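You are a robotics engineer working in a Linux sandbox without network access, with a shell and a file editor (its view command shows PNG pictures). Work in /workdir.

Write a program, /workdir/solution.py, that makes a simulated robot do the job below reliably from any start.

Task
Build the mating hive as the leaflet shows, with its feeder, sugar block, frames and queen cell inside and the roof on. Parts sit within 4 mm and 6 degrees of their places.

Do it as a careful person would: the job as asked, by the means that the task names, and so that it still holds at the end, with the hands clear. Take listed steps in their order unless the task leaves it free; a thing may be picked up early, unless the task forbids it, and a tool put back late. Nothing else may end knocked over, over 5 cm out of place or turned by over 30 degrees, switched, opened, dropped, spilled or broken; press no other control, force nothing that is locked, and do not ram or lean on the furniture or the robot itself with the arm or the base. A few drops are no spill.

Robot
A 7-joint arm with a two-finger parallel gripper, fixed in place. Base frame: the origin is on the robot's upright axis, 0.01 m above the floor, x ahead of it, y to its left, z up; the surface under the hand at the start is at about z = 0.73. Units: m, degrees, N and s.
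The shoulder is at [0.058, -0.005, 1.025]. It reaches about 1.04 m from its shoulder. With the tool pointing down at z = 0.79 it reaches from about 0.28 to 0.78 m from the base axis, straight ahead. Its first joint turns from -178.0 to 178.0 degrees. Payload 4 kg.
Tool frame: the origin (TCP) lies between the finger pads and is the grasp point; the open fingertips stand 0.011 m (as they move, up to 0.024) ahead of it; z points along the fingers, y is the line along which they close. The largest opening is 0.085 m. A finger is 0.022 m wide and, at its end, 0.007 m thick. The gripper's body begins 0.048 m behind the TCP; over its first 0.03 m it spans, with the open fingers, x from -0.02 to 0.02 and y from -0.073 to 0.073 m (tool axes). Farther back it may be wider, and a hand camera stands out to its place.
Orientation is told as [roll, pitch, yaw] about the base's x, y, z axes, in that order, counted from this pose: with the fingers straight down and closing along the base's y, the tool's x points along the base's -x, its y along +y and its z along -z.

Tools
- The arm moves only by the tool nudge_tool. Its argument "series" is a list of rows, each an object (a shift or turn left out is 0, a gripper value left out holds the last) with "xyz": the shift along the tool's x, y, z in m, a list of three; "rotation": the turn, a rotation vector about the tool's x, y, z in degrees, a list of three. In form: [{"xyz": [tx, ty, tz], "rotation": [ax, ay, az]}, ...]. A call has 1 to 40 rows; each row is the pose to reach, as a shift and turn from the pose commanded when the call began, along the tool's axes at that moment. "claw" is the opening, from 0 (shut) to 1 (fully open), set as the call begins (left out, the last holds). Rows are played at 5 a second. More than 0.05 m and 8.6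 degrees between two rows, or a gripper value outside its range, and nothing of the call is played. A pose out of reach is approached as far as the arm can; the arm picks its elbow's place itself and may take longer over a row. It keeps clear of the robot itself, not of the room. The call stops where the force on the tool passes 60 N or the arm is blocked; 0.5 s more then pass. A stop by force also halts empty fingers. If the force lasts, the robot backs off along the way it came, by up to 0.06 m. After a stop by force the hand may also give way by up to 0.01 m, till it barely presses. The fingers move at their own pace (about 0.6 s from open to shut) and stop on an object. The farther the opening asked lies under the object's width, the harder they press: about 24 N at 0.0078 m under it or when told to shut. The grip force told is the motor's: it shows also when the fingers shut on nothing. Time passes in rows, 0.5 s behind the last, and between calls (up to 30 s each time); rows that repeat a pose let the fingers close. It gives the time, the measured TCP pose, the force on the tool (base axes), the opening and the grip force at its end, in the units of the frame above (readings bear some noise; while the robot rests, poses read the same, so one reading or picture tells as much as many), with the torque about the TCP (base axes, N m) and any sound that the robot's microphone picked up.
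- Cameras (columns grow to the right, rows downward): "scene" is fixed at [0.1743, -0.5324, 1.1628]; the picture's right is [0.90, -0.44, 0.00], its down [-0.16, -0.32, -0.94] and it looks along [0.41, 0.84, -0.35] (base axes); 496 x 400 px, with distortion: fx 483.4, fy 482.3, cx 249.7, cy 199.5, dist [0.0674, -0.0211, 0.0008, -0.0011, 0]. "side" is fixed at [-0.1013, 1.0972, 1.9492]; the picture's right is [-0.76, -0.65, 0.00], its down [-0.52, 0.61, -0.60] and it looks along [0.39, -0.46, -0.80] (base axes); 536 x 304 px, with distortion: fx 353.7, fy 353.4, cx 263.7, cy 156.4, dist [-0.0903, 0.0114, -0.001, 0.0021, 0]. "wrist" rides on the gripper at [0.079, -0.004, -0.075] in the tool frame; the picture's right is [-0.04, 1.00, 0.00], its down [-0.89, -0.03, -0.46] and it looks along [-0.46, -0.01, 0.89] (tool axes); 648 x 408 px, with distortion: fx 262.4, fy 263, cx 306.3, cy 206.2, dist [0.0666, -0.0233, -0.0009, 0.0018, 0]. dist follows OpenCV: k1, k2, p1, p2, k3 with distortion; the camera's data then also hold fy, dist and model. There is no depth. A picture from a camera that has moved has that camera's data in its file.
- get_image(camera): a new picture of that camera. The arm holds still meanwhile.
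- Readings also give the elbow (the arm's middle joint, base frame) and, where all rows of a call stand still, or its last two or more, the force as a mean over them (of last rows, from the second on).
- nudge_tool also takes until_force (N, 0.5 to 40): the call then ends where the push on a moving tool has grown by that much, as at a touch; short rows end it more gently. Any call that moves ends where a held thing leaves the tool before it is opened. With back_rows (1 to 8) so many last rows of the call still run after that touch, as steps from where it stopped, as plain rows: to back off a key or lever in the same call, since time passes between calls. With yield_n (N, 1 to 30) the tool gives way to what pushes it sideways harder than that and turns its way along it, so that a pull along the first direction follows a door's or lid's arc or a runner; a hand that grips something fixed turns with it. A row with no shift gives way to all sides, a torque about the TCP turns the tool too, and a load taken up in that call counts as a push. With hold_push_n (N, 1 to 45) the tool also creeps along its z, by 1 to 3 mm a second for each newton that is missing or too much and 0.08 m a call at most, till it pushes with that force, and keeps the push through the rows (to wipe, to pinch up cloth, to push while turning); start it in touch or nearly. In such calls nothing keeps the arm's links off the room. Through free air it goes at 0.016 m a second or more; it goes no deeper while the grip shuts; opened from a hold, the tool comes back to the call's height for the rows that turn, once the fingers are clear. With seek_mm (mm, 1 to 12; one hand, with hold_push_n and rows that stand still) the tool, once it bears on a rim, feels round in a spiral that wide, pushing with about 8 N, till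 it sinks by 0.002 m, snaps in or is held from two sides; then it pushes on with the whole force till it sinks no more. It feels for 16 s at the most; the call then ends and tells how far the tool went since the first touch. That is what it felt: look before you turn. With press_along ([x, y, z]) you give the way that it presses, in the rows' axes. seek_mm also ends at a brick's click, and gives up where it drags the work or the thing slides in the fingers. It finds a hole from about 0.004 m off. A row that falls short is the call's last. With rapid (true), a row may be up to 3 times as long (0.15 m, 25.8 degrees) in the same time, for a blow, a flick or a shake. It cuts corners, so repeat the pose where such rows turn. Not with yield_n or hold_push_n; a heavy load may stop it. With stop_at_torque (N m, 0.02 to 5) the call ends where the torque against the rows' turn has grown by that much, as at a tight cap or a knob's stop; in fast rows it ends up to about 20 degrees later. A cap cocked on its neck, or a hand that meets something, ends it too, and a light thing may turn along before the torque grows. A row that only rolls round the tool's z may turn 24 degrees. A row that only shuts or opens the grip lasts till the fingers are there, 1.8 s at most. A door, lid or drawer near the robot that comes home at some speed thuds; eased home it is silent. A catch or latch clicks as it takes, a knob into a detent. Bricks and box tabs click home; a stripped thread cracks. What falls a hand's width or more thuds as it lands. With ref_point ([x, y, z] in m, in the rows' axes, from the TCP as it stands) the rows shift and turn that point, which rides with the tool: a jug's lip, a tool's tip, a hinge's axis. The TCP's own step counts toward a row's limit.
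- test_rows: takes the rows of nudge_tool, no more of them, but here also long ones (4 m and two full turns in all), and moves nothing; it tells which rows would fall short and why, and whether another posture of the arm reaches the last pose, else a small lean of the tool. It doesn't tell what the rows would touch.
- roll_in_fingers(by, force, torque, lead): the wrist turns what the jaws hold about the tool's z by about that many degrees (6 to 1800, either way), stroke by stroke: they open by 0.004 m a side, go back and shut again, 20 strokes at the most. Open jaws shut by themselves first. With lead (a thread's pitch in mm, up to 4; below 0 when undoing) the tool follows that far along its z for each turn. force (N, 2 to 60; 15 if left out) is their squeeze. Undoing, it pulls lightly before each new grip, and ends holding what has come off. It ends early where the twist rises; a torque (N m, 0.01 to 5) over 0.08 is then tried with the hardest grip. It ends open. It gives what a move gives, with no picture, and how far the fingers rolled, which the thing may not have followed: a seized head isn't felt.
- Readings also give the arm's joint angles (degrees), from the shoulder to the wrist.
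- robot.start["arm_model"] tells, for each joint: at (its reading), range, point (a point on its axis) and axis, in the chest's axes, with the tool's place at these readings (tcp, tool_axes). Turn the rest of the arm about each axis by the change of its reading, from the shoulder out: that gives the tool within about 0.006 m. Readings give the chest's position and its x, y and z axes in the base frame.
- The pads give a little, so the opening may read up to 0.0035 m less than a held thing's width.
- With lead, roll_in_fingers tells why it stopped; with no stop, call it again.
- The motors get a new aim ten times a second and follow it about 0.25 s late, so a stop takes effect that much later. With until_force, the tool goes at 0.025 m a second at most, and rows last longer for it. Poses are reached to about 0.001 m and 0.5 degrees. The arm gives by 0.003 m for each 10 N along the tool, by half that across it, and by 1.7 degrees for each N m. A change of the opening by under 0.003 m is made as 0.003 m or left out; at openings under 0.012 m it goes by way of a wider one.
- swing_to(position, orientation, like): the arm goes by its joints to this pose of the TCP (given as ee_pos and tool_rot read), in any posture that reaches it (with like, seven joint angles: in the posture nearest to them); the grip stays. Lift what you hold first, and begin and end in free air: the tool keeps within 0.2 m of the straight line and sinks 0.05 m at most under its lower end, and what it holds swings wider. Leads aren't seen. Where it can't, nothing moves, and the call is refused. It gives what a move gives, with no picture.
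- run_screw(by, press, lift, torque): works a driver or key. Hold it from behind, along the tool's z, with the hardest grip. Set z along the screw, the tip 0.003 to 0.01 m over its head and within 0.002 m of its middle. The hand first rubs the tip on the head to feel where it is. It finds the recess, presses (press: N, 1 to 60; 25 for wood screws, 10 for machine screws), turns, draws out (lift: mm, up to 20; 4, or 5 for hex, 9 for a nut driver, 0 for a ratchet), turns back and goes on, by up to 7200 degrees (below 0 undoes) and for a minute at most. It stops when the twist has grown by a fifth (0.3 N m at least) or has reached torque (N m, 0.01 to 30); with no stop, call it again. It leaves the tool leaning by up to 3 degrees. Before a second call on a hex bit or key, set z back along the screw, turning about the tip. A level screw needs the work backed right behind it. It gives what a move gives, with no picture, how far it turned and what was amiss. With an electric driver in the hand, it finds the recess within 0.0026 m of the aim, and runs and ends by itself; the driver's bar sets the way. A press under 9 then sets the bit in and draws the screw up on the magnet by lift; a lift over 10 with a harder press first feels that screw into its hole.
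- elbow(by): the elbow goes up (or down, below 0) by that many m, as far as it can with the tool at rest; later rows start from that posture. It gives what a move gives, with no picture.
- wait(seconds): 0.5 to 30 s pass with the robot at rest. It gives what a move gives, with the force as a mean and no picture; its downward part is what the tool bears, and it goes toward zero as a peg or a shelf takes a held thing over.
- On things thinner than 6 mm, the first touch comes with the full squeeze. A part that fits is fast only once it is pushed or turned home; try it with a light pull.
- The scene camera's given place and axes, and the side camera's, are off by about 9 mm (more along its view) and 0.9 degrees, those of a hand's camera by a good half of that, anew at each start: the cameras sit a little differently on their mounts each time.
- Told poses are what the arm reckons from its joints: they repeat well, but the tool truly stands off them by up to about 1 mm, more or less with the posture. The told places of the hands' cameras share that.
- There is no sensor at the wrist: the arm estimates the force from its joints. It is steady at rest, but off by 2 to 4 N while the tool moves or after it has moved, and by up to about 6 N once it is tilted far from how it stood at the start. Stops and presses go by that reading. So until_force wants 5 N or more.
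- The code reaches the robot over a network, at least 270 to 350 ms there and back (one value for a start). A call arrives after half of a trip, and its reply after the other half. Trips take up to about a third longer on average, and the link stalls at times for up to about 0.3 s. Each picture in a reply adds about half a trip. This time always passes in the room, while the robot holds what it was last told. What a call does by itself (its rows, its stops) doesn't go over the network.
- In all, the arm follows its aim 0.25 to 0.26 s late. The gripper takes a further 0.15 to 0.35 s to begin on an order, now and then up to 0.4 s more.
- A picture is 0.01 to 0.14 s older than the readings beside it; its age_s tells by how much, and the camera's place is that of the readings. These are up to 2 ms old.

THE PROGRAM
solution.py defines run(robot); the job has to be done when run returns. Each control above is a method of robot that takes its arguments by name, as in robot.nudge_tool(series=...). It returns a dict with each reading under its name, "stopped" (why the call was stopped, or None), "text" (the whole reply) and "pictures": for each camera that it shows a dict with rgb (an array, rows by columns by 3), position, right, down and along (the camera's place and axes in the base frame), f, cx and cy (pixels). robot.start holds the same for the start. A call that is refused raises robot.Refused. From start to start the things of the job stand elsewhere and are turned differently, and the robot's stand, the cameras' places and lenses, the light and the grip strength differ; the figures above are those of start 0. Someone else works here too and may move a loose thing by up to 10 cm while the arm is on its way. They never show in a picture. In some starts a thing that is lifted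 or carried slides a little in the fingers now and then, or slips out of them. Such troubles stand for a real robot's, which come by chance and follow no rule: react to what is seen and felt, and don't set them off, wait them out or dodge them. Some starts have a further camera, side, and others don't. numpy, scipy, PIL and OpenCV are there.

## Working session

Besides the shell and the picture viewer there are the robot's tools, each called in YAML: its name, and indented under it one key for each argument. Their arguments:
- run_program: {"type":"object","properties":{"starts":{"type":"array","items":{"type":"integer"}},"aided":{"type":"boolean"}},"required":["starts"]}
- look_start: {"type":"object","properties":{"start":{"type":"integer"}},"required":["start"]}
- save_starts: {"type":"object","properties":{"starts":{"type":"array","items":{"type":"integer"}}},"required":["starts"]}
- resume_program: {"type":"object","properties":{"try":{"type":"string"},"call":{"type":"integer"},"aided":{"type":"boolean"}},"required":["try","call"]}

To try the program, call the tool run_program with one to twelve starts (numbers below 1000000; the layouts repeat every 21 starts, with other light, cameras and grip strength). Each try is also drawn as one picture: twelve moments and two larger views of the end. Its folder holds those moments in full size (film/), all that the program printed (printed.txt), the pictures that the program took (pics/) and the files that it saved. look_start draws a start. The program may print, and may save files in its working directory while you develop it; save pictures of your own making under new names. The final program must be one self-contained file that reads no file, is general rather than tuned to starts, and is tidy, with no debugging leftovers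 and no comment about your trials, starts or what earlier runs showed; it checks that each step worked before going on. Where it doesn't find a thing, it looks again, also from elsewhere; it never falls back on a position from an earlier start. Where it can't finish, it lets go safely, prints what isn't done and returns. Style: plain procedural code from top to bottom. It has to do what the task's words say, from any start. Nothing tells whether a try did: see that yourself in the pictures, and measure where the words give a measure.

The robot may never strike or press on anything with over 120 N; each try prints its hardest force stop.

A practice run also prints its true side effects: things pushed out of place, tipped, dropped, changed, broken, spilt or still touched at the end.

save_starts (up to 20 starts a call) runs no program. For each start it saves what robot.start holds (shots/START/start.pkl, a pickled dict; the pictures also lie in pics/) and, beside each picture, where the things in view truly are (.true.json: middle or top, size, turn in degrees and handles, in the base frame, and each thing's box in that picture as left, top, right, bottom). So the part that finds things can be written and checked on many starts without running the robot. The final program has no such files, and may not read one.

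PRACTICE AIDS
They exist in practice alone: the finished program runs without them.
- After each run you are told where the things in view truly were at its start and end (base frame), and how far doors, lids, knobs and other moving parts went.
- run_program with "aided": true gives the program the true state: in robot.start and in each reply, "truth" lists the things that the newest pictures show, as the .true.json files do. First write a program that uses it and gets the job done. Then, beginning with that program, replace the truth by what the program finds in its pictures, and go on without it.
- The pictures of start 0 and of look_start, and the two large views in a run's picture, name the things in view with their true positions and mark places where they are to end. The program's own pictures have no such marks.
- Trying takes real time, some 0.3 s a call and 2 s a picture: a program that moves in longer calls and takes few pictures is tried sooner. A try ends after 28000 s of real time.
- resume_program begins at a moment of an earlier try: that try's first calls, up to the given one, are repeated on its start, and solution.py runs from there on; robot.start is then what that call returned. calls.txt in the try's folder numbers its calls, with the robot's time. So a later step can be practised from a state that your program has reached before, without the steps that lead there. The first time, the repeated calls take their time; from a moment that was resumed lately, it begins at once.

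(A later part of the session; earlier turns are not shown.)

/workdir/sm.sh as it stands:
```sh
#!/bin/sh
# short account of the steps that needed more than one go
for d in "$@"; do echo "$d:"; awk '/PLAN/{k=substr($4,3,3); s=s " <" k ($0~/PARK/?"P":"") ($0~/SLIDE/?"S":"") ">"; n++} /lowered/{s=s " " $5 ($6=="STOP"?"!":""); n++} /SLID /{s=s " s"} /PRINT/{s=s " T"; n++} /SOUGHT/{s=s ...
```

run_program:
  starts: [98,123,124,125,126,127,128,129,130,131,137,141]
  aided: true

```text
start 98: the program ran to its end; ended at 1126 s after 486 calls; force stops 0; side effects: none; picture: runs/025_start98/film.png
truly, at the start (base frame, m): hive floor middle [0.617, -0.24, 0.801], turned 169.0 degrees; notched hive wall middle [0.721, -0.005, 0.797], turned 80.0 degrees; notched hive wall middle [0.767, -0.001, 0.797], turned 79.0 degrees; entrance wall middle [0.634, 0.127, 0.797], turned 79.0 degrees; end wall middle [0.619, 0.048, 0.797], turned 79.0 degrees; comb frame middle [0.626, 0.087, 0.791], turned 79.0 degrees; comb frame middle [0.611, 0.009, 0.791], turned 79.0 degrees; comb frame middle [0.596, -0.07, 0.791], turned 79.0 degrees; queen excluder middle [0.604, -0.031, 0.791], turned 79.0 degrees; hive feeder middle [0.41, 0.008, 0.768], turned 42.0 degrees; sugar block middle [0.413, -0.109, 0.775], turned 76.0 degrees; inner cover middle [0.493, -0.524, 0.75], turned -91.0 degrees; queen cell middle [0.379, -0.2, 0.76], turned 73.0 degrees; feed hole bung middle [0.434, -0.232, 0.777], turned 70.0 degrees; hive roof middle [0.684, -0.532, 0.772], turned 80.0 degrees; plug block middle [0.437, -0.214, 0.756], turned -99.0 degrees
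truly, at the end (base frame, m): hive floor middle [0.617, -0.24, 0.801], turned 169.0 degrees; notched hive wall middle [0.591, -0.297, 0.805], turned 169.0 degrees; notched hive wall middle [0.613, -0.179, 0.805], turned 169.0 degrees; entrance wall middle [0.705, -0.256, 0.805], turned -11.0 degrees; end wall middle [0.499, -0.218, 0.805], turned -11.0 degrees; comb frame middle [0.675, -0.252, 0.811], turned 169.0 degrees; comb frame middle [0.64, -0.245, 0.811], turned -11.0 degrees; comb frame middle [0.606, -0.238, 0.811], turned -11.0 degrees; queen excluder middle [0.575, -0.233, 0.811], turned 169.0 degrees; hive feeder middle [0.528, -0.223, 0.784], turned 169.0 degrees; sugar block middle [0.528, -0.224, 0.795], turned 169.0 degrees; inner cover middle [0.602, -0.238, 0.867], turned 169.0 degrees; queen cell middle [0.659, -0.249, 0.854], turned -118.0 degrees; feed hole bung middle [0.532, -0.224, 0.866], turned -60.0 degrees; hive roof middle [0.602, -0.239, 0.88], turned 169.0 degrees; hive parts stand middle [0.664, 0.019, 0.754], turned -101.0 degrees
entrance wall: stopped in row 6: the held thing left the tool; the commanded pose is now the measured one; trying again
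bung: the bung doesn't sit right between the fingers; trying again
The hive is built.
real 1655 cpu 222 pictures 150 sim 1125

start 123: the program ran to its end; ended at 1118 s after 488 calls; force stops 0; side effects: none; picture: runs/025_start123/film.png
truly, at the start (base frame, m): hive floor middle [0.644, 0.052, 0.808], turned -166.0 degrees; notched hive wall middle [0.658, 0.451, 0.805], turned 107.0 degrees; notched hive wall middle [0.725, 0.46, 0.805], turned 109.0 degrees; entrance wall middle [0.536, 0.503, 0.805], turned 109.0 degrees; end wall middle [0.572, 0.43, 0.805], turned -71.0 degrees; comb frame middle [0.559, 0.468, 0.799], turned 109.0 degrees; comb frame middle [0.585, 0.392, 0.799], turned 109.0 degrees; comb frame middle [0.61, 0.316, 0.799], turned 109.0 degrees; queen excluder middle [0.598, 0.354, 0.799], turned 108.0 degrees; hive feeder middle [0.417, -0.005, 0.776], turned 178.0 degrees; sugar block middle [0.381, 0.268, 0.783], turned 8.0 degrees; inner cover middle [0.497, -0.211, 0.758], turned 109.0 degrees; queen cell middle [0.594, -0.097, 0.768], turned 47.0 degrees; feed hole bung middle [0.412, 0.177, 0.785], turned -75.0 degrees; hive roof middle [0.694, -0.228, 0.779], turned -93.0 degrees; plug block middle [0.422, 0.162, 0.764], turned 123.0 degrees
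truly, at the end (base frame, m): hive floor middle [0.645, 0.052, 0.808], turned -166.0 degrees; notched hive wall middle [0.644, -0.01, 0.813], turned -166.0 degrees; notched hive wall middle [0.614, 0.105, 0.813], turned -166.0 degrees; entrance wall middle [0.731, 0.074, 0.813], turned 14.0 degrees; end wall middle [0.528, 0.022, 0.813], turned -166.0 degrees; comb frame middle [0.633, 0.048, 0.819], turned -166.0 degrees; comb frame middle [0.702, 0.066, 0.819], turned 14.0 degrees; comb frame middle [0.667, 0.057, 0.819], turned 14.0 degrees; queen excluder middle [0.603, 0.041, 0.819], turned 14.0 degrees; hive feeder middle [0.557, 0.029, 0.792], turned 14.0 degrees; sugar block middle [0.558, 0.029, 0.803], turned -166.0 degrees; inner cover middle [0.629, 0.048, 0.874], turned -166.0 degrees; queen cell middle [0.685, 0.062, 0.862], turned 31.0 degrees; feed hole bung middle [0.56, 0.031, 0.873], turned 149.0 degrees; hive roof middle [0.628, 0.049, 0.887], turned -166.0 degrees; plug block middle [0.422, 0.162, 0.764], turned 123.0 degrees
feeder: the way to the feeder isn't as it was; trying again
feeder: something had been moved; trying again
sugar block: stopped in row 7: the held thing left the tool; the commanded pose is now the measured one; trying again
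side wall: stopped in row 5: the held thing left the tool; the commanded pose is now the measured one; trying again
The hive is built.
real 1622 cpu 218 pictures 154 sim 1118

start 124: the program ran to its end; ended at 1042 s after 466 calls; force stops 0; side effects: none; picture: runs/025_start124/film.png
truly, at the start (base frame, m): hive floor middle [0.74, -0.093, 0.807], turned 99.0 degrees; notched hive wall middle [0.815, 0.205, 0.804], turned 87.0 degrees; notched hive wall middle [0.86, 0.203, 0.804], turned 87.0 degrees; entrance wall middle [0.71, 0.31, 0.804], turned 87.0 degrees; end wall middle [0.706, 0.231, 0.804], turned 87.0 degrees; comb frame middle [0.708, 0.271, 0.798], turned 87.0 degrees; comb frame middle [0.704, 0.191, 0.798], turned 87.0 degrees; comb frame middle [0.7, 0.111, 0.798], turned 87.0 degrees; queen excluder middle [0.702, 0.151, 0.798], turned 87.0 degrees; hive feeder middle [0.597, -0.063, 0.775], turned -39.0 degrees; sugar block middle [0.564, 0.095, 0.782], turned -70.0 degrees; inner cover middle [0.483, -0.421, 0.757], turned -99.0 degrees; queen cell middle [0.453, -0.257, 0.767], turned -64.0 degrees; feed hole bung middle [0.546, -0.277, 0.784], turned 21.0 degrees; hive roof middle [0.714, -0.393, 0.778], turned -83.0 degrees; plug block middle [0.547, -0.259, 0.763], turned -92.0 degrees
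truly, at the end (base frame, m): hive floor middle [0.74, -0.093, 0.807], turned 99.0 degrees; notched hive wall middle [0.798, -0.069, 0.812], turned 99.0 degrees; notched hive wall middle [0.678, -0.087, 0.812], turned 99.0 degrees; entrance wall middle [0.755, -0.181, 0.812], turned 99.0 degrees; end wall middle [0.722, 0.026, 0.812], turned 99.0 degrees; comb frame middle [0.75, -0.152, 0.818], turned 99.0 degrees; comb frame middle [0.745, -0.116, 0.818], turned 99.0 degrees; comb frame middle [0.739, -0.081, 0.818], turned 99.0 degrees; queen excluder middle [0.734, -0.05, 0.818], turned 99.0 degrees; hive feeder middle [0.727, -0.003, 0.791], turned 99.0 degrees; sugar block middle [0.727, -0.003, 0.802], turned -81.0 degrees; inner cover middle [0.739, -0.078, 0.873], turned 99.0 degrees; queen cell middle [0.748, -0.135, 0.861], turned -55.0 degrees; feed hole bung middle [0.728, -0.007, 0.872], turned -61.0 degrees; hive roof middle [0.738, -0.078, 0.886], turned -81.0 degrees; hive parts stand middle [0.755, 0.208, 0.761], turned -93.0 degrees
roof: stopped in row 16: the held thing left the tool; the commanded pose is now the measured one; trying again
The hive is built.
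real 1552 cpu 200 pictures 145 sim 1042

start 125: the program ran to its end; ended at 948 s after 247 calls; force stops 0; side effects: none; picture: runs/025_start125/film.png
truly, at the start (base frame, m): hive floor middle [0.619, -0.239, 0.808], turned -110.0 degrees; notched hive wall middle [0.753, 0.071, 0.805], turned 89.0 degrees; notched hive wall middle [0.798, 0.07, 0.805], turned 89.0 degrees; entrance wall middle [0.644, 0.094, 0.805], turned 89.0 degrees; end wall middle [0.646, 0.174, 0.805], turned 89.0 degrees; comb frame middle [0.645, 0.134, 0.798], turned 89.0 degrees; comb frame middle [0.643, 0.054, 0.798], turned 89.0 degrees; comb frame middle [0.641, -0.026, 0.798], turned 89.0 degrees; queen excluder middle [0.642, 0.014, 0.798], turned 89.0 degrees; hive feeder middle [0.418, -0.274, 0.776], turned -15.0 degrees; sugar block middle [0.453, -0.049, 0.783], turned -19.0 degrees; inner cover middle [0.416, -0.514, 0.758], turned -130.0 degrees; queen cell middle [0.734, -0.264, 0.768], turned -117.0 degrees; feed hole bung middle [0.507, -0.152, 0.785], turned -37.0 degrees; hive roof middle [0.644, -0.616, 0.779], turned -108.0 degrees; plug block middle [0.51, -0.135, 0.764], turned -100.0 degrees
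truly, at the end (base frame, m): hive floor middle [0.619, -0.239, 0.808], turned -110.0 degrees; notched hive wall middle [0.753, 0.071, 0.805], turned 89.0 degrees; notched hive wall middle [0.798, 0.07, 0.805], turned 89.0 degrees; entrance wall middle [0.644, 0.094, 0.805], turned 89.0 degrees; end wall middle [0.646, 0.174, 0.805], turned 89.0 degrees; comb frame middle [0.645, 0.134, 0.798], turned 89.0 degrees; comb frame middle [0.643, 0.054, 0.798], turned 89.0 degrees; comb frame middle [0.641, -0.026, 0.798], turned 89.0 degrees; queen excluder middle [0.642, 0.014, 0.798], turned 89.0 degrees; hive feeder middle [-0.63, -0.271, 0.03], turned -129.0 degrees; sugar block middle [0.453, -0.049, 0.783], turned -19.0 degrees; inner cover middle [0.416, -0.514, 0.758], turned -130.0 degrees; queen cell middle [0.734, -0.264, 0.768], turned -117.0 degrees; feed hole bung middle [0.507, -0.152, 0.785], turned -37.0 degrees; hive roof middle [0.644, -0.616, 0.779], turned -108.0 degrees; plug block middle [0.51, -0.135, 0.764], turned -100.0 degrees
feeder: stopped in row 8: the held thing left the tool; the commanded pose is now the measured one; trying again
feeder: the feeder isn't to be seen; trying again
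feeder: the feeder isn't to be seen; trying again
feeder: the feeder isn't to be seen; trying again
feeder: the feeder isn't to be seen; trying again
feeder: the feeder isn't to be seen; trying again
feeder: the feeder isn't to be seen; trying again
feeder: the feeder isn't to be seen; trying again
feeder: the feeder isn't to be seen; trying again
Stopped: found no way to build in the feeder. Not built in: feeder, sugar block, end wall, entrance wall, side wall, side wall, frame, frame, frame, excluder, cover, bung, queen cell, roof
real 1947 cpu 807 pictures 115 sim 948

start 126: the program ran to its end; ended at 1004 s after 445 calls; force stops 0; side effects: none; picture: runs/025_start126/film.png
truly, at the start (base frame, m): hive floor middle [0.53, 0.476, 0.791], turned -89.0 degrees; notched hive wall middle [0.728, 0.09, 0.788], turned 114.0 degrees; notched hive wall middle [0.769, 0.108, 0.788], turned 114.0 degrees; entrance wall middle [0.619, 0.063, 0.788], turned 114.0 degrees; end wall middle [0.586, 0.136, 0.788], turned 114.0 degrees; comb frame middle [0.603, 0.099, 0.782], turned 114.0 degrees; comb frame middle [0.636, 0.026, 0.782], turned 114.0 degrees; comb frame middle [0.668, -0.047, 0.782], turned 114.0 degrees; queen excluder middle [0.652, -0.01, 0.782], turned 114.0 degrees; hive feeder middle [0.347, 0.539, 0.759], turned -75.0 degrees; sugar block middle [0.662, 0.258, 0.766], turned 103.0 degrees; inner cover middle [0.399, -0.005, 0.741], turned -77.0 degrees; queen cell middle [0.325, 0.349, 0.751], turned -125.0 degrees; feed hole bung middle [0.359, 0.241, 0.768], turned 13.0 degrees; hive roof middle [0.425, 0.788, 0.763], turned -142.0 degrees; hive parts stand middle [0.673, 0.065, 0.745], turned -66.0 degrees
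truly, at the end (base frame, m): hive floor middle [0.53, 0.476, 0.791], turned -89.0 degrees; notched hive wall middle [0.59, 0.462, 0.796], turned -89.0 degrees; notched hive wall middle [0.47, 0.46, 0.796], turned -89.0 degrees; entrance wall middle [0.529, 0.566, 0.796], turned 91.0 degrees; end wall middle [0.532, 0.356, 0.796], turned 91.0 degrees; comb frame middle [0.528, 0.536, 0.802], turned 91.0 degrees; comb frame middle [0.53, 0.465, 0.802], turned 91.0 degrees; comb frame middle [0.53, 0.501, 0.802], turned 91.0 degrees; queen excluder middle [0.531, 0.433, 0.802], turned 91.0 degrees; hive feeder middle [0.533, 0.386, 0.775], turned 91.0 degrees; sugar block middle [0.533, 0.387, 0.786], turned 91.0 degrees; inner cover middle [0.532, 0.46, 0.857], turned -89.0 degrees; queen cell middle [0.531, 0.516, 0.845], turned -62.0 degrees; feed hole bung middle [0.534, 0.388, 0.856], turned -76.0 degrees; hive roof middle [0.532, 0.459, 0.871], turned -89.0 degrees; plug block middle [0.364, 0.259, 0.747], turned -105.0 degrees
The hive is built.
real 1491 cpu 175 pictures 139 sim 1003

start 127: the program ran to its end; ended at 1003 s after 457 calls; force stops 0; side effects: none; picture: runs/025_start127/film.png
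truly, at the start (base frame, m): hive floor middle [0.661, -0.023, 0.793], turned 46.0 degrees; notched hive wall middle [0.736, 0.261, 0.79], turned 70.0 degrees; notched hive wall middle [0.779, 0.246, 0.79], turned 70.0 degrees; entrance wall middle [0.64, 0.318, 0.79], turned 70.0 degrees; end wall middle [0.668, 0.393, 0.79], turned 70.0 degrees; comb frame middle [0.654, 0.356, 0.784], turned 70.0 degrees; comb frame middle [0.626, 0.281, 0.784], turned 70.0 degrees; comb frame middle [0.599, 0.206, 0.784], turned 70.0 degrees; queen excluder middle [0.612, 0.243, 0.784], turned 70.0 degrees; hive feeder middle [0.432, -0.117, 0.761], turned -146.0 degrees; sugar block middle [0.498, 0.153, 0.768], turned 157.0 degrees; inner cover middle [0.465, -0.305, 0.743], turned -79.0 degrees; queen cell middle [0.389, 0.097, 0.753], turned -112.0 degrees; feed hole bung middle [0.428, 0.013, 0.77], turned -57.0 degrees; hive roof middle [0.686, -0.32, 0.764], turned -178.0 degrees; hive parts stand middle [0.68, 0.282, 0.747], turned -110.0 degrees
truly, at the end (base frame, m): hive floor middle [0.661, -0.023, 0.793], turned 46.0 degrees; notched hive wall middle [0.715, -0.054, 0.798], turned 46.0 degrees; notched hive wall middle [0.629, 0.029, 0.798], turned 46.0 degrees; entrance wall middle [0.599, -0.088, 0.798], turned -134.0 degrees; end wall middle [0.745, 0.063, 0.798], turned 46.0 degrees; comb frame middle [0.67, -0.016, 0.804], turned -134.0 degrees; comb frame middle [0.645, -0.041, 0.804], turned -134.0 degrees; comb frame middle [0.62, -0.067, 0.804], turned 46.0 degrees; queen excluder middle [0.691, 0.007, 0.804], turned -134.0 degrees; hive feeder middle [0.725, 0.043, 0.777], turned -134.0 degrees; sugar block middle [0.726, 0.043, 0.788], turned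 -134.0 degrees; inner cover middle [0.672, -0.012, 0.859], turned 46.0 degrees; queen cell middle [0.632, -0.053, 0.847], turned -156.0 degrees; feed hole bung middle [0.722, 0.04, 0.858], turned 49.0 degrees; hive roof middle [0.673, -0.012, 0.872], turned -134.0 degrees; plug block middle [0.429, 0.031, 0.749], turned -93.0 degrees
The hive is built.
real 1513 cpu 183 pictures 141 sim 1002

start 128: the program ran to its end; ended at 980 s after 447 calls; force stops 0; side effects: none; picture: runs/025_start128/film.png
truly, at the start (base frame, m): hive floor middle [0.652, -0.083, 0.805], turned 83.0 degrees; notched hive wall middle [0.717, 0.19, 0.802], turned 83.0 degrees; notched hive wall middle [0.762, 0.184, 0.802], turned -96.0 degrees; entrance wall middle [0.611, 0.223, 0.802], turned 83.0 degrees; end wall middle [0.621, 0.302, 0.802], turned 83.0 degrees; comb frame middle [0.616, 0.263, 0.796], turned 83.0 degrees; comb frame middle [0.606, 0.183, 0.796], turned 83.0 degrees; comb frame middle [0.596, 0.104, 0.796], turned 83.0 degrees; queen excluder middle [0.601, 0.144, 0.796], turned -99.0 degrees; hive feeder middle [0.472, -0.057, 0.773], turned -103.0 degrees; sugar block middle [0.411, -0.135, 0.78], turned -2.0 degrees; inner cover middle [0.48, -0.406, 0.755], turned 92.0 degrees; queen cell middle [0.447, 0.046, 0.765], turned -39.0 degrees; feed hole bung middle [0.491, -0.254, 0.782], turned -103.0 degrees; hive roof middle [0.67, -0.463, 0.776], turned -81.0 degrees
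truly, at the end (base frame, m): hive floor middle [0.652, -0.084, 0.805], turned 83.0 degrees; notched hive wall middle [0.714, -0.076, 0.81], turned 83.0 degrees; notched hive wall middle [0.595, -0.06, 0.81], turned 83.0 degrees; entrance wall middle [0.641, -0.172, 0.81], turned 83.0 degrees; end wall middle [0.667, 0.036, 0.81], turned 83.0 degrees; comb frame middle [0.644, -0.142, 0.816], turned 82.0 degrees; comb frame middle [0.649, -0.106, 0.816], turned 83.0 degrees; comb frame middle [0.655, -0.072, 0.816], turned 83.0 degrees; queen excluder middle [0.657, -0.04, 0.816], turned -98.0 degrees; hive feeder middle [0.665, 0.008, 0.789], turned -97.0 degrees; sugar block middle [0.664, 0.008, 0.8], turned -97.0 degrees; inner cover middle [0.655, -0.068, 0.871], turned 83.0 degrees; queen cell middle [0.647, -0.125, 0.859], turned -137.0 degrees; feed hole bung middle [0.664, 0.003, 0.87], turned -21.0 degrees; hive roof middle [0.655, -0.068, 0.884], turned -97.0 degrees; plug block middle [0.488, -0.236, 0.761], turned -83.0 degrees
The hive is built.
real 1508 cpu 185 pictures 139 sim 979

start 129: the program ran to its end; ended at 1481 s after 668 calls; force stops 0; side effects: none; picture: runs/025_start129/film.png
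truly, at the start (base frame, m): hive floor middle [0.639, 0.014, 0.794], turned -60.0 degrees; notched hive wall middle [0.63, 0.367, 0.791], turned 103.0 degrees; notched hive wall middle [0.673, 0.377, 0.791], turned 103.0 degrees; entrance wall middle [0.5, 0.439, 0.791], turned 103.0 degrees; end wall middle [0.518, 0.362, 0.791], turned 103.0 degrees; comb frame middle [0.509, 0.4, 0.785], turned 103.0 degrees; comb frame middle [0.527, 0.323, 0.785], turned 103.0 degrees; comb frame middle [0.545, 0.245, 0.785], turned 103.0 degrees; queen excluder middle [0.536, 0.284, 0.785], turned -79.0 degrees; hive feeder middle [0.443, -0.123, 0.762], turned -177.0 degrees; sugar block middle [0.448, 0.095, 0.769], turned 127.0 degrees; inner cover middle [0.518, -0.338, 0.744], turned 93.0 degrees; queen cell middle [0.436, -0.039, 0.754], turned -87.0 degrees; feed hole bung middle [0.516, -0.082, 0.771], turned -136.0 degrees; hive roof middle [0.706, -0.298, 0.765], turned -79.0 degrees; plug block middle [0.508, -0.066, 0.75], turned -65.0 degrees
truly, at the end (base frame, m): hive floor middle [0.637, 0.014, 0.794], turned -60.0 degrees; notched hive wall middle [0.698, 0.03, 0.799], turned -60.0 degrees; notched hive wall middle [0.593, -0.029, 0.799], turned -60.0 degrees; entrance wall middle [0.594, 0.092, 0.799], turned 120.0 degrees; end wall middle [0.698, -0.091, 0.799], turned 120.0 degrees; comb frame middle [0.609, 0.066, 0.805], turned 120.0 degrees; comb frame middle [0.644, 0.004, 0.805], turned 120.0 degrees; comb frame middle [0.626, 0.035, 0.805], turned 120.0 degrees; queen excluder middle [0.66, -0.023, 0.805], turned -60.0 degrees; hive feeder middle [0.683, -0.065, 0.778], turned -60.0 degrees; sugar block middle [0.685, -0.066, 0.789], turned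 119.0 degrees; inner cover middle [0.646, 0.0, 0.86], turned -60.0 degrees; queen cell middle [0.618, 0.05, 0.848], turned 179.0 degrees; feed hole bung middle [0.682, -0.063, 0.859], turned -165.0 degrees; hive roof middle [0.647, 0.0, 0.873], turned 120.0 degrees; leaflet middle [0.889, 0.17, 0.866], turned -83.0 degrees
end wall: the end wall can't be placed with this grip; trying again
end wall: the end wall can't be placed with this grip; trying again
side wall: the side wall doesn't go in; trying again
The hive is built.
real 1972 cpu 208 pictures 194 sim 1480

start 130: the program ran to its end; ended at 317 s after 91 calls; force stops 0; side effects: none; picture: runs/025_start130/film.png
truly, at the start (base frame, m): hive floor middle [0.623, 0.014, 0.807], turned -82.0 degrees; notched hive wall middle [0.536, 0.375, 0.804], turned 151.0 degrees; notched hive wall middle [0.539, 0.429, 0.804], turned 144.0 degrees; entrance wall middle [0.458, 0.32, 0.804], turned 147.0 degrees; end wall middle [0.392, 0.364, 0.804], turned 147.0 degrees; comb frame middle [0.425, 0.342, 0.798], turned 147.0 degrees; comb frame middle [0.492, 0.298, 0.798], turned 147.0 degrees; comb frame middle [0.559, 0.254, 0.798], turned 147.0 degrees; queen excluder middle [0.525, 0.276, 0.798], turned 147.0 degrees; hive feeder middle [0.512, -0.075, 0.775], turned 4.0 degrees; sugar block middle [0.727, 0.078, 0.782], turned -161.0 degrees; inner cover middle [0.518, -0.255, 0.757], turned 109.0 degrees; queen cell middle [0.449, -0.011, 0.767], turned -16.0 degrees; feed hole bung middle [0.438, 0.068, 0.784], turned 13.0 degrees; hive roof middle [0.763, -0.28, 0.779], turned 119.0 degrees; plug block middle [0.42, 0.068, 0.763], turned -2.0 degrees
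truly, at the end (base frame, m): hive floor middle [0.605, 0.038, 0.807], turned -82.0 degrees; notched hive wall middle [0.536, 0.375, 0.804], turned 151.0 degrees; notched hive wall middle [0.539, 0.429, 0.804], turned 144.0 degrees; entrance wall middle [0.458, 0.32, 0.804], turned 147.0 degrees; end wall middle [0.392, 0.364, 0.804], turned 147.0 degrees; comb frame middle [0.425, 0.342, 0.798], turned 147.0 degrees; comb frame middle [0.492, 0.298, 0.798], turned 147.0 degrees; comb frame middle [0.559, 0.254, 0.798], turned 147.0 degrees; queen excluder middle [0.525, 0.276, 0.798], turned 147.0 degrees; hive feeder middle [0.512, -0.075, 0.775], turned 4.0 degrees; sugar block middle [0.727, 0.078, 0.782], turned -161.0 degrees; inner cover middle [0.518, -0.255, 0.757], turned 109.0 degrees; queen cell middle [0.449, -0.011, 0.767], turned -16.0 degrees; feed hole bung middle [0.438, 0.068, 0.784], turned 13.0 degrees; hive roof middle [0.763, -0.28, 0.779], turned 119.0 degrees; plug block middle [0.42, 0.068, 0.763], turned -2.0 degrees
Stopped: not to be seen: bung, cover, end wall, entrance wall, feeder, queen cell, roof, side wall, stand, sugar block. Not built in: feeder, sugar block, end wall, entrance wall, side wall, side wall, frame, frame, frame, excluder, cover, bung, queen cell, roof
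real 983 cpu 244 pictures 39 sim 316

start 131: the program ran to its end; ended at 1177 s after 515 calls; force stops 0; side effects: none; picture: runs/025_start131/film.png
truly, at the start (base frame, m): hive floor middle [0.763, -0.026, 0.794], turned 90.0 degrees; notched hive wall middle [0.758, 0.356, 0.791], turned 110.0 degrees; notched hive wall middle [0.801, 0.372, 0.791], turned 110.0 degrees; entrance wall middle [0.621, 0.411, 0.791], turned 110.0 degrees; end wall middle [0.648, 0.336, 0.791], turned 110.0 degrees; comb frame middle [0.634, 0.374, 0.785], turned 110.0 degrees; comb frame middle [0.662, 0.299, 0.785], turned 110.0 degrees; comb frame middle [0.69, 0.224, 0.785], turned 110.0 degrees; queen excluder middle [0.676, 0.261, 0.785], turned 110.0 degrees; hive feeder middle [0.621, -0.137, 0.762], turned -173.0 degrees; sugar block middle [0.918, 0.173, 0.769], turned -121.0 degrees; inner cover middle [0.684, -0.333, 0.744], turned -95.0 degrees; queen cell middle [0.644, 0.134, 0.754], turned -137.0 degrees; feed hole bung middle [0.611, 0.07, 0.771], turned -71.0 degrees; hive roof middle [0.902, -0.371, 0.765], turned -98.0 degrees
truly, at the end (base frame, m): hive floor middle [0.762, -0.026, 0.794], turned 90.0 degrees; notched hive wall middle [0.822, -0.011, 0.799], turned 90.0 degrees; notched hive wall middle [0.702, -0.01, 0.799], turned 90.0 degrees; entrance wall middle [0.761, -0.115, 0.799], turned 90.0 degrees; end wall middle [0.762, 0.096, 0.799], turned 90.0 degrees; comb frame middle [0.762, -0.086, 0.805], turned 90.0 degrees; comb frame middle [0.762, -0.014, 0.805], turned 90.0 degrees; comb frame middle [0.762, -0.049, 0.805], turned 89.0 degrees; queen excluder middle [0.761, 0.018, 0.805], turned 90.0 degrees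; hive feeder middle [0.762, 0.065, 0.778], turned 90.0 degrees; sugar block middle [0.76, 0.066, 0.789], turned -90.0 degrees; inner cover middle [0.761, -0.01, 0.86], turned 90.0 degrees; queen cell middle [0.761, -0.067, 0.848], turned -108.0 degrees; feed hole bung middle [0.762, 0.062, 0.859], turned -41.0 degrees; hive roof middle [0.761, -0.011, 0.874], turned -90.0 degrees; plug block middle [0.593, 0.068, 0.75], turned 8.0 degrees
The hive is built.
real 1633 cpu 192 pictures 158 sim 1176

start 137: the program ran to its end; ended at 1114 s after 495 calls; force stops 0; side effects: none; picture: runs/025_start137/film.png
truly, at the start (base frame, m): hive floor middle [0.77, 0.056, 0.796], turned -177.0 degrees; notched hive wall middle [0.672, 0.388, 0.793], turned 98.0 degrees; notched hive wall middle [0.717, 0.395, 0.793], turned 98.0 degrees; entrance wall middle [0.549, 0.472, 0.793], turned 98.0 degrees; end wall middle [0.561, 0.393, 0.793], turned 98.0 degrees; comb frame middle [0.555, 0.432, 0.787], turned 98.0 degrees; comb frame middle [0.566, 0.353, 0.787], turned 98.0 degrees; comb frame middle [0.578, 0.274, 0.787], turned 98.0 degrees; queen excluder middle [0.572, 0.313, 0.787], turned 98.0 degrees; hive feeder middle [0.714, -0.108, 0.764], turned -70.0 degrees; sugar block middle [0.574, -0.072, 0.771], turned 16.0 degrees; inner cover middle [0.608, -0.318, 0.746], turned -89.0 degrees; queen cell middle [0.486, -0.018, 0.756], turned 16.0 degrees; feed hole bung middle [0.552, 0.086, 0.773], turned 122.0 degrees; hive roof middle [0.811, -0.367, 0.767], turned 105.0 degrees; plug block middle [0.534, 0.087, 0.752], turned -3.0 degrees
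truly, at the end (base frame, m): hive floor middle [0.74, 0.052, 0.796], turned 160.0 degrees; notched hive wall middle [0.747, 0.113, 0.801], turned 159.0 degrees; notched hive wall middle [0.705, 0.0, 0.801], turned 160.0 degrees; entrance wall middle [0.825, 0.021, 0.801], turned -20.0 degrees; end wall middle [0.627, 0.093, 0.801], turned -20.0 degrees; comb frame middle [0.797, 0.031, 0.807], turned 159.0 degrees; comb frame middle [0.73, 0.056, 0.807], turned 160.0 degrees; comb frame middle [0.764, 0.044, 0.807], turned 160.0 degrees; queen excluder middle [0.699, 0.065, 0.807], turned -21.0 degrees; hive feeder middle [0.656, 0.083, 0.78], turned -20.0 degrees; sugar block middle [0.655, 0.084, 0.791], turned 160.0 degrees; inner cover middle [0.726, 0.056, 0.862], turned 160.0 degrees; queen cell middle [0.78, 0.037, 0.85], turned 116.0 degrees; feed hole bung middle [0.659, 0.081, 0.861], turned -78.0 degrees; hive roof middle [0.725, 0.056, 0.875], turned 160.0 degrees; plug block middle [0.534, 0.087, 0.752], turned -3.0 degrees
roof: the fingers didn't get hold of the roof; trying again
The hive is built.
real 1615 cpu 218 pictures 150 sim 1114

start 141: the program ran to its end; ended at 1066 s after 470 calls; force stops 0; side effects: none; picture: runs/025_start141/film.png
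truly, at the start (base frame, m): hive floor middle [0.75, -0.137, 0.793], turned 83.0 degrees; notched hive wall middle [0.805, 0.191, 0.789], turned 89.0 degrees; notched hive wall middle [0.85, 0.18, 0.789], turned 89.0 degrees; entrance wall middle [0.696, 0.282, 0.789], turned 89.0 degrees; end wall middle [0.706, 0.202, 0.789], turned 89.0 degrees; comb frame middle [0.696, 0.242, 0.783], turned 89.0 degrees; comb frame middle [0.695, 0.162, 0.783], turned 89.0 degrees; comb frame middle [0.694, 0.082, 0.783], turned 89.0 degrees; queen excluder middle [0.694, 0.122, 0.783], turned -93.0 degrees; hive feeder middle [0.548, -0.123, 0.76], turned 147.0 degrees; sugar block middle [0.54, 0.212, 0.767], turned -21.0 degrees; inner cover middle [0.487, -0.44, 0.742], turned -111.0 degrees; queen cell middle [0.544, 0.013, 0.752], turned -66.0 degrees; feed hole bung middle [0.477, -0.212, 0.769], turned -72.0 degrees; hive roof middle [0.735, -0.403, 0.764], turned -17.0 degrees; plug block middle [0.472, -0.195, 0.748], turned -72.0 degrees
truly, at the end (base frame, m): hive floor middle [0.75, -0.136, 0.793], turned 83.0 degrees; notched hive wall middle [0.812, -0.128, 0.797], turned 83.0 degrees; notched hive wall middle [0.692, -0.113, 0.797], turned 83.0 degrees; entrance wall middle [0.739, -0.226, 0.797], turned 83.0 degrees; end wall middle [0.765, -0.016, 0.797], turned 83.0 degrees; comb frame middle [0.743, -0.196, 0.803], turned 83.0 degrees; comb frame middle [0.749, -0.16, 0.803], turned 83.0 degrees; comb frame middle [0.753, -0.125, 0.803], turned 83.0 degrees; queen excluder middle [0.756, -0.093, 0.803], turned -97.0 degrees; hive feeder middle [0.761, -0.046, 0.776], turned 83.0 degrees; sugar block middle [0.762, -0.046, 0.787], turned -97.0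 degrees; inner cover middle [0.753, -0.12, 0.859], turned 83.0 degrees; queen cell middle [0.746, -0.176, 0.846], turned -42.0 degrees; feed hole bung middle [0.762, -0.048, 0.858], turned -171.0 degrees; hive roof middle [0.752, -0.121, 0.872], turned -97.0 degrees; leaflet middle [1.006, -0.121, 0.864], turned -98.0 degrees
The hive is built.
real 1516 cpu 171 pictures 146 sim 1065
```

```bash
cd /workdir && ls && wc -l src/* && ./sm.sh runs/025* | cut -c1-220 | head -80; python fin.py runs/025* | head -40
```

```text
__pycache__
aid.py
c1.py
cal.pkl
ct.py
d1.py
dev.py
e1.py
ed.py
ex1.py
ex2.py
ex3.py
ex4.py
ex_lib.py
fake.py
fin.py
fit0.py
fit1.py
fit2.py
g1.py
g2.py
g3.py
hs.py
kin.py
lab.py
lay.py
lb.py
leaf.pkl
lg.py
lib0.py
ln.py
ln2.py
ln3.py
mk.sh
ng.sh
p1.py
p2.py
p3.py
p4.py
p5.py
p6.py
pics
q1.py
q2.py
q3.py
q4.py
q5.py
q6.py
q7.py
rect.py
runs
shots
sl.py
sl_lab.py
sm.sh
solution.py
src
st.py
start0
sv.py
t.py
t1.py
t2.py
tl.py
v
vt.py
vw.py
   79 src/a_geom.py
  144 src/b_models.py
  428 src/c_vision.py
  227 src/d_motion.py
  288 src/e_plan.py
  176 src/f_look.py
  236 src/g_find.py
  344 src/h_job.py
 1922 total
runs/025_start123:
  71  <fee> T <fee> T <fee> s 2.8 0.9
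  115  <sug> T SK <sug> 40.6 0.7!
  229  <sid> T SK <sid> 86.7 0.5
runs/025_start124:
  466  <roo> T SK <roo> 7.5 0.0
runs/025_start125:
  END  <fee> T SK <fee> T T T T T T T T T
runs/025_start126:
runs/025_start127:
runs/025_start128:
runs/025_start129:
  202  <end> 86.6 s 18.5! T s 8.5 0.9 <end> 85.3 s 19.4 T s 8.5 0.6 <end> 86.8 s -0.0
  422  <sid> 100.2! s s 110.4! s 98.3 s 88.3 s 87.4! 87.0 67.7! s 86.6 s 66.8! T 9.7 7.0! <sid> 86.4 0.6
  632  <que> 15.6 7.6! 15.7 -0.5
runs/025_start130:
runs/025_start131:
  111  <sugP> 1.1 1.0 <sug> s 41.9 s 0.8
  399  <covP> 1.4 0.2 <cov> 1.7 -0.1
  454  <bunP> 1.0 -1.1 <bun> 3.3 3.3
runs/025_start137:
  159  <entS> <ent> s 85.8 0.0
  233  <sidS> <sid> s 86.7 s 0.2
  270  <fraS> <fra> 76.7 -0.2
  495  <roo> T SK <roo> 8.9 0.2
runs/025_start141:
  470  <rooP> s 1.4 0.1 <roo> 8.0 0.0
runs/025_start98:
  173  <ent> T SK <ent> 85.3 -0.8
  425  <bun> T SK <bun> s 5.1
025_start125 0  
025_start130 0  
025_start141 14  bung(1,-1,-0;2)
```

```bash
cd /workdir && cat runs/025_start130/trace.txt | cut -c1-200 | head -70; cat src/g_find.py
```

```text
  19   39.3  floor 0.90/294/0.94
  32   90.2 CAL 80 80 83 67 51 75 82 76 84 63 46 19 63 discord 9.0 [-1.7 -9.9 17.9 -0.2  0.0 -0.2] z 0.7254
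  48  134.9  floor 0.89/414/0.95
  61  194.4 CAL 38 34 48 55 66 45 49 23 22 14 81 84 83 79 81 80 65 55 64 83 80 83 78 80 82 84 discord 6.9 [ 0.8 -1.6 -3.0 -0.0 -0.1  0.4] z 0.7478
  78  255.9  floor 0.88/415/0.95
  91  315.9 CAL 35 22 47 54 63 50 30 21 33 16 80 84 83 79 81 80 66 54 65 83 80 83 78 80 82 84 73 78 79 73 18 64 79 78 84 79 81 84 82 discord 4.4 [ 1.5 -1.7 -3.0  0.1 -0.1  0.3] z 0.7472
  91  315.9 KNOWN 0 ['roof', 'cover', 'leaflet', 'stand', 'side wall', 'side wall', 'entrance wall', 'end wall', 'feeder', 'sugar block', 'plug block', 'bung', 'queen cell']
  91  315.9 PRINT Stopped: not to be seen: bung, cover, end wall, entrance wall, feeder, queen cell, roof, side wall, stand, sugar block. Not built in: feeder, sugar block, end wall, entrance wall, si


# ---------------------------------------------------------------- finding the things

NOMINAL_TABLE = 0.73
WANTED = ["roof", "cover", "leaflet", "stand", "side wall", "side wall", "entrance wall", "end wall",
          "feeder", "sugar block", "plug block", "bung", "queen cell"]
STANDS_AT = dict.fromkeys(SLOTS, 0.008) | {"bung": 0.028, "leaflet": 0.0027}  # heights of the holders


def viewpoint(target, distance, roll, lean, sway=0, lift=12):
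    """The tool pose that has the target `lift` degrees above the middle of the camera's picture."""
    axes = from_polar(polar(pose(target))[0], 0, 0, sway * DEG, -lean * DEG, roll * DEG)[:3, :3]
    camera = pose(axes=axes) @ NOW["mount"]
    return pose(target - distance * camera[:3, :3] @ [0, -np.sin(lift * DEG), np.cos(lift * DEG)] - camera[:3, 3], axes)


def work_spot(radius=0.6, turn=0.0):
    """A point of the table, told from the middle of the work area."""
    return from_polar(NOW["bearing"] + turn * DEG, radius, NOW["table"])[:3, 3]


def look_from(robot, tools):
    """Pictures from those of these tool poses to which the way is free."""
    views = []
    for T in tools:
        rise(robot)
        if way_across(NOW["aim"], T, load()):
            travel(robot, T)
            views.append(look(robot))
    return views or [look(robot)]


def survey(robot, farther=0.0):
    """Pictures of the whole work area from well above it: along its far side, and back along its near side."""
    stops = [(0.68, turn, 0.42, 24) for turn in range(-52, 53, 26)] + [(0.5, turn, 0.36, 10) for turn in (38, 0, -38)]
    return look_from(robot, [eased(viewpoint(work_spot(radius + farther, turn), distance, 0, lean + 150 * farther, lift=8))
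                             for radius, turn, distance, lean in stops])


def look_around(robot, target, distance, count):
    """Pictures of a point from several sides, from about this far."""
    rows, obstacles = load(), boxes_of(all_but(NOW["held"]))
    angles = grid(np.arange(-count, count + 1) * 26, np.arange(-18, 46, 9), np.arange(-24, 25, 12))
    for far in distance + np.arange(6) * 0.04:
        tools = np.array([viewpoint(target, far, *a) for a in angles])
        usable = [k for k in np.flatnonzero((strain(tools) < 0.7) & (size(angles[:, 1:]) < 46))
                  if depth_under(tools[k], rows) < -0.02 and room_along([tools[k]], rows, obstacles) > 0.019]
        if len(usable) > 10 * count:
            break
    if not usable:
        return survey(robot)
    angles, chosen = angles[usable] * [0.3, 1, 1], [0]
    while len(chosen) < count:
        chosen.append(np.argmax(size(angles[:, None] - angles[chosen]).min(1)))
    return look_from(robot, [tools[usable[k]] for k in sorted(chosen, reverse=bool(polar(NOW["aim"])[5] > 0))])


def has_room(thing, T):
    """Whether a thing could be at T without running into the others."""
    rows = boxes(SHAPES[thing["kind"]], T)
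    return all(clearance(rows, boxes(SHAPES[t["kind"]], t["pose"])) > (-0.002 if t["kind"] == thing["kind"] else -0.012)
               for t in all_but(*model_of(thing)[1], NOW["held"]) if "lost" not in t)


def sweep(views, thing, poses, within, doubt):
    """Search the views for a thing that lies like one of these poses, with any yaw and within a square around it."""
    groups, count = ([views], 24) if thing["kind"] == "leaflet" else ([[view] for view in views], 3)
    found = [(score, T, group) for group in groups for rest in poses
             for score, T in search(group, model_of(thing)[0], rest, within, count) if has_room(thing, T)]
    found, guesses = sorted(found, key=lambda f: -f[0])[:5 + count + 2 * len(poses)], []
    for result in sorted((measure(group, thing, T, 0.01, doubt) for _, T, group in found), key=merit, reverse=True):
        if merit(result) > 0.2 and not any(near(T, result["pose"], 0.006, 20) for T in guesses):
            guesses += both_ways(thing, result["pose"])
    results = [measure(views, thing, T, 0.01, doubt) for T in guesses[:3 + len(poses)]]
    return [result for result in results if has_room(thing, result["pose"])]


def turned_over(kind, T):
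    """T, and T turned in each way that leaves the thing's box much as it is."""
    middle, count = pose(middle_of(kind)), 4 if len(solid(SHAPES[kind])) == 1 else 2
    return [T @ middle @ pose(axes=spin([k * 2 * np.pi / count, 0, 0]) @ spin([0, 0, yaw])) @ inv(middle)
            for k in range(count) for yaw in (0, np.pi)]


def leaning_fits(views, thing, middle, within):
    """Fits of a part that may lean on something, around a point of the table."""
    known, found = [t for t in all_but(NOW["held"]) if "lost" not in t], []
    views = [unexplained(view, known) for view in views]
    for T in search_leaning(views, thing["kind"], middle, within):
        if not any(near(T, other, 0.008, 20) for other in found):
            found.append(T)
    best = max((measure_freely(views, thing, T) for T in found[:8]), key=evidence)
    whole = sum(sight(view, thing["kind"], best["pose"], [])["weight"].sum() for view in views)
    return [measure_freely(views, thing, T) for T in turned_over(thing["kind"], best["pose"])
            if best["expected"] > 0.3 * whole]


def hollowness(views, T):
    """How much darker than its rim the mouth of a feeder at T looks, in the views that face it."""
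    rim, mouth = (put(T, grid([-x, x], range(-24, 25, 6), [58]) * MM) for x in (22, 7))
    return sum((0.88 * look_up(view["light"], project(view, rim)) - look_up(view["light"], project(view, mouth))).sum()
               for view in views if put(inv(T), eye_of(view)[:3, 3])[2] > 0.1)


def recognise(views, thing, middle, within):
    """The best fit of a thing around a point of the table, however it lies; None if the views don't show it."""
    kind = thing["kind"]
    lying = [shifted(rest, middle) for rest in rests(kind)]
    places = slot_places(kind) + [p for step in STEPS if step[0] == kind for p in hive_places(step)[:1]]
    twins = [t["pose"] for t in all_but(thing) if t["kind"] == kind]
    results = [measure(views, thing, T, 0.014, RESTING) for T in [pose_of(p) for p in places] + [thing.get("pose")]
               if T is not None and not any(near(T, twin, 0.018) for twin in twins)]
    for poses in ([raised(lying[0], STANDS_AT.get(kind, 0))], lying[kind not in STANDS_AT:]):
        results = sorted(results + sweep(views, thing, poses, within, RESTING), key=merit, reverse=True)
        if results and merit(results[0]) > 0.62:
            break
    if "lost" in thing and places:
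        guesses = results[:3] + list(filter(convincing, leaning_fits(views, thing, middle, within)))
        results += [dict(measure_freely(views, thing, guess["pose"]), leaning=True) for guess in guesses]
    trace("guesses", thing, results)
    best = max(filter(convincing, results), key=lambda r: evidence(r) * (1 - 0.06 * ("leaning" in r)), default=None)
    if best and kind == "feeder":
        best["pose"] = max(turned_over(kind, best["pose"])[::4], key=lambda T: hollowness(views, T))
    return best


def as_fallen(kind, T, start):
    """Of the poses that look like T, the one that a part falling from the pose `start` most likely took."""
    if kind in ROUND and abs(T[2, 2]) < 0.9:
        return T @ upright((0, 0, 0), np.arctan2(T[2, 1], T[2, 0]))
    if len(SHAPES[kind]) > 1:
        return T
    away = UP + 0.3 * unit((middle_of(kind, T) - start[:3, 3]) * [1, 1, 0])
    return max(turned_over(kind, T)[::2], key=lambda P: P[:3, 2] @ away + 0.6 * abs(P[:3, 1] @ start[:3, 1]))


def seek(robot, thing):
    """Find a thing that isn't where it was: first around that place, then all over the table."""
    thing["lost"] = True
    middle = np.r_[thing["pose"][:2, 3], NOW["table"]]
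    result = recognise(look_around(robot, middle + 0.04 * UP, 0.32, 3), thing, middle, 0.22)
    if not result:
        result = recognise(survey(robot), thing, work_spot(), 0.7)
    if not result:
        raise Trouble(f"the {thing['kind']} isn't to be seen")
    trace("sought", thing, result)
    relocate(thing, as_fallen(thing["kind"], result["pose"], thing["pose"]))
    del thing["lost"]


def review(robot, T):
    """Check by the last picture that the loose things around T haven't been moved."""
    for thing in all_but(NOW["held"], *all_of("leaflet")):
        before = thing["pose"]
        if "seat" not in thing and "lost" not in thing and near(before, T, 0.3):
            result = measure([NOW["view"]], thing, before, 0.005, RESTING)
            if result["expected"] > 25 and result["support"] < 0.35:
                trace("neighbour", thing, result)
                seek(robot, thing)
                if not near(before, thing["pose"], 0.012):
                    return False
    return True


def missing():
    return [kind for k, kind in enumerate(WANTED) if WANTED[:k + 1].count(kind) > len(all_of(kind))]


def discover(views, kind, least):
    """Add a thing of this kind to those known, if its fit has this merit; the stand is known by the parts in it."""
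    bearing, radius = polar(all_of("floor")[0]["pose"])[:2]
    behind_hive = from_polar(bearing, radius + 0.27, NOW["table"])[:3, 3], 0.3
    area = behind_hive if kind == "leaflet" else (work_spot(), 0.7)
    result = recognise(views, dict(kind="full stand" if kind == "stand" else kind), *area)
    if not result or merit(result) < least:
        return
    THINGS.append(dict(kind=kind, pose=result["pose"]))
    if kind == "stand":
        THINGS.extend(dict(kind=part, pose=result["pose"] @ pose(slot))
                      for part in ("frame", "excluder") for slot in slots_for(part))


def calibrate(views, floor):
    """Find how the camera sits on the hand, and the table's height, from views of the hive's floor."""
    T = floor["pose"]
    for depths in (np.arange(-3, 4) * 0.008, [0]):
        results = [max((measure([view], floor, shifted(T, depth * eye_of(view)[:3, 2]), 0.012, ROUGH)
                        for depth in depths), key=merit) for view in views]
        good = [k for k, result in enumerate(results) if merit(result) > 0.45 and result["expected"] > 100]
        if len(good) < 4:
            return False
        NOW["eye fix"], T, discord = hand_eye([views[k] for k in good], [results[k] for k in good], T)
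    trace("calibrated", results, discord, T)
    floor["pose"], NOW["table"] = T, T[2, 3]
    return discord < 2.5


def find_floor(robot, views):
    """Find the hive's floor in these views and set the camera right by it; gives the further views taken."""
    floor, levels = dict(kind="floor"), [pose(work_spot() + z * UP) for z in (-0.008, 0.012)]
    results = [result for view in views for result in sweep([view], floor, levels, 0.6, ROUGH)]
    if not results:
        return []
    trace("floor", max(results, key=lambda r: merit(r) * min(r["expected"], 250)))
    floor["pose"] = max(results, key=lambda r: merit(r) * min(r["expected"], 250))["pose"]
    closer = look_around(robot, floor["pose"][:3, 3] + 0.06 * UP, 0.27, 5)
    if calibrate(views + closer, floor):
        THINGS.append(floor)
    else:
        NOW["eye fix"] = np.eye(4)
    return closer


def find_everything(robot):
    """Look the table over, from farther and nearer, until all things of the job are known."""
    scene = robot.start["pictures"]["scene"]
    middle = scene["position"] + np.array(scene["along"]) * (0.8 - scene["position"][2]) / scene["along"][2]
    NOW["bearing"], views = polar(pose(middle))[0], []
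    update_hive()
    move(robot, [raised(NOW["aim"], 0.08)])
    unwind(robot, from_polar(NOW["bearing"] - 52 * DEG, 0.5, 1.1))
    set_opening(robot, FULL_OPENING)
    for farther, least in ((0.0, 0.52), (-0.06, 0.4), (0.07, 0.0)):
        views += survey(robot, farther)
        if not THINGS:
            views += find_floor(robot, views)
        for kind in missing() if THINGS else []:
            discover(views, kind, least)
        if not missing():
            break
    trace("known")
    if lacking := set(missing()) - {"leaflet", "plug block"}:
        raise Trouble("not to be seen: " + ", ".join(sorted(lacking)))
    footprints = np.concatenate([extent(t["kind"], t["pose"]) for t in THINGS if t["kind"] != "leaflet"])
    NOW["table edges"] = ConvexHull(footprints[:, :2]).equations
```

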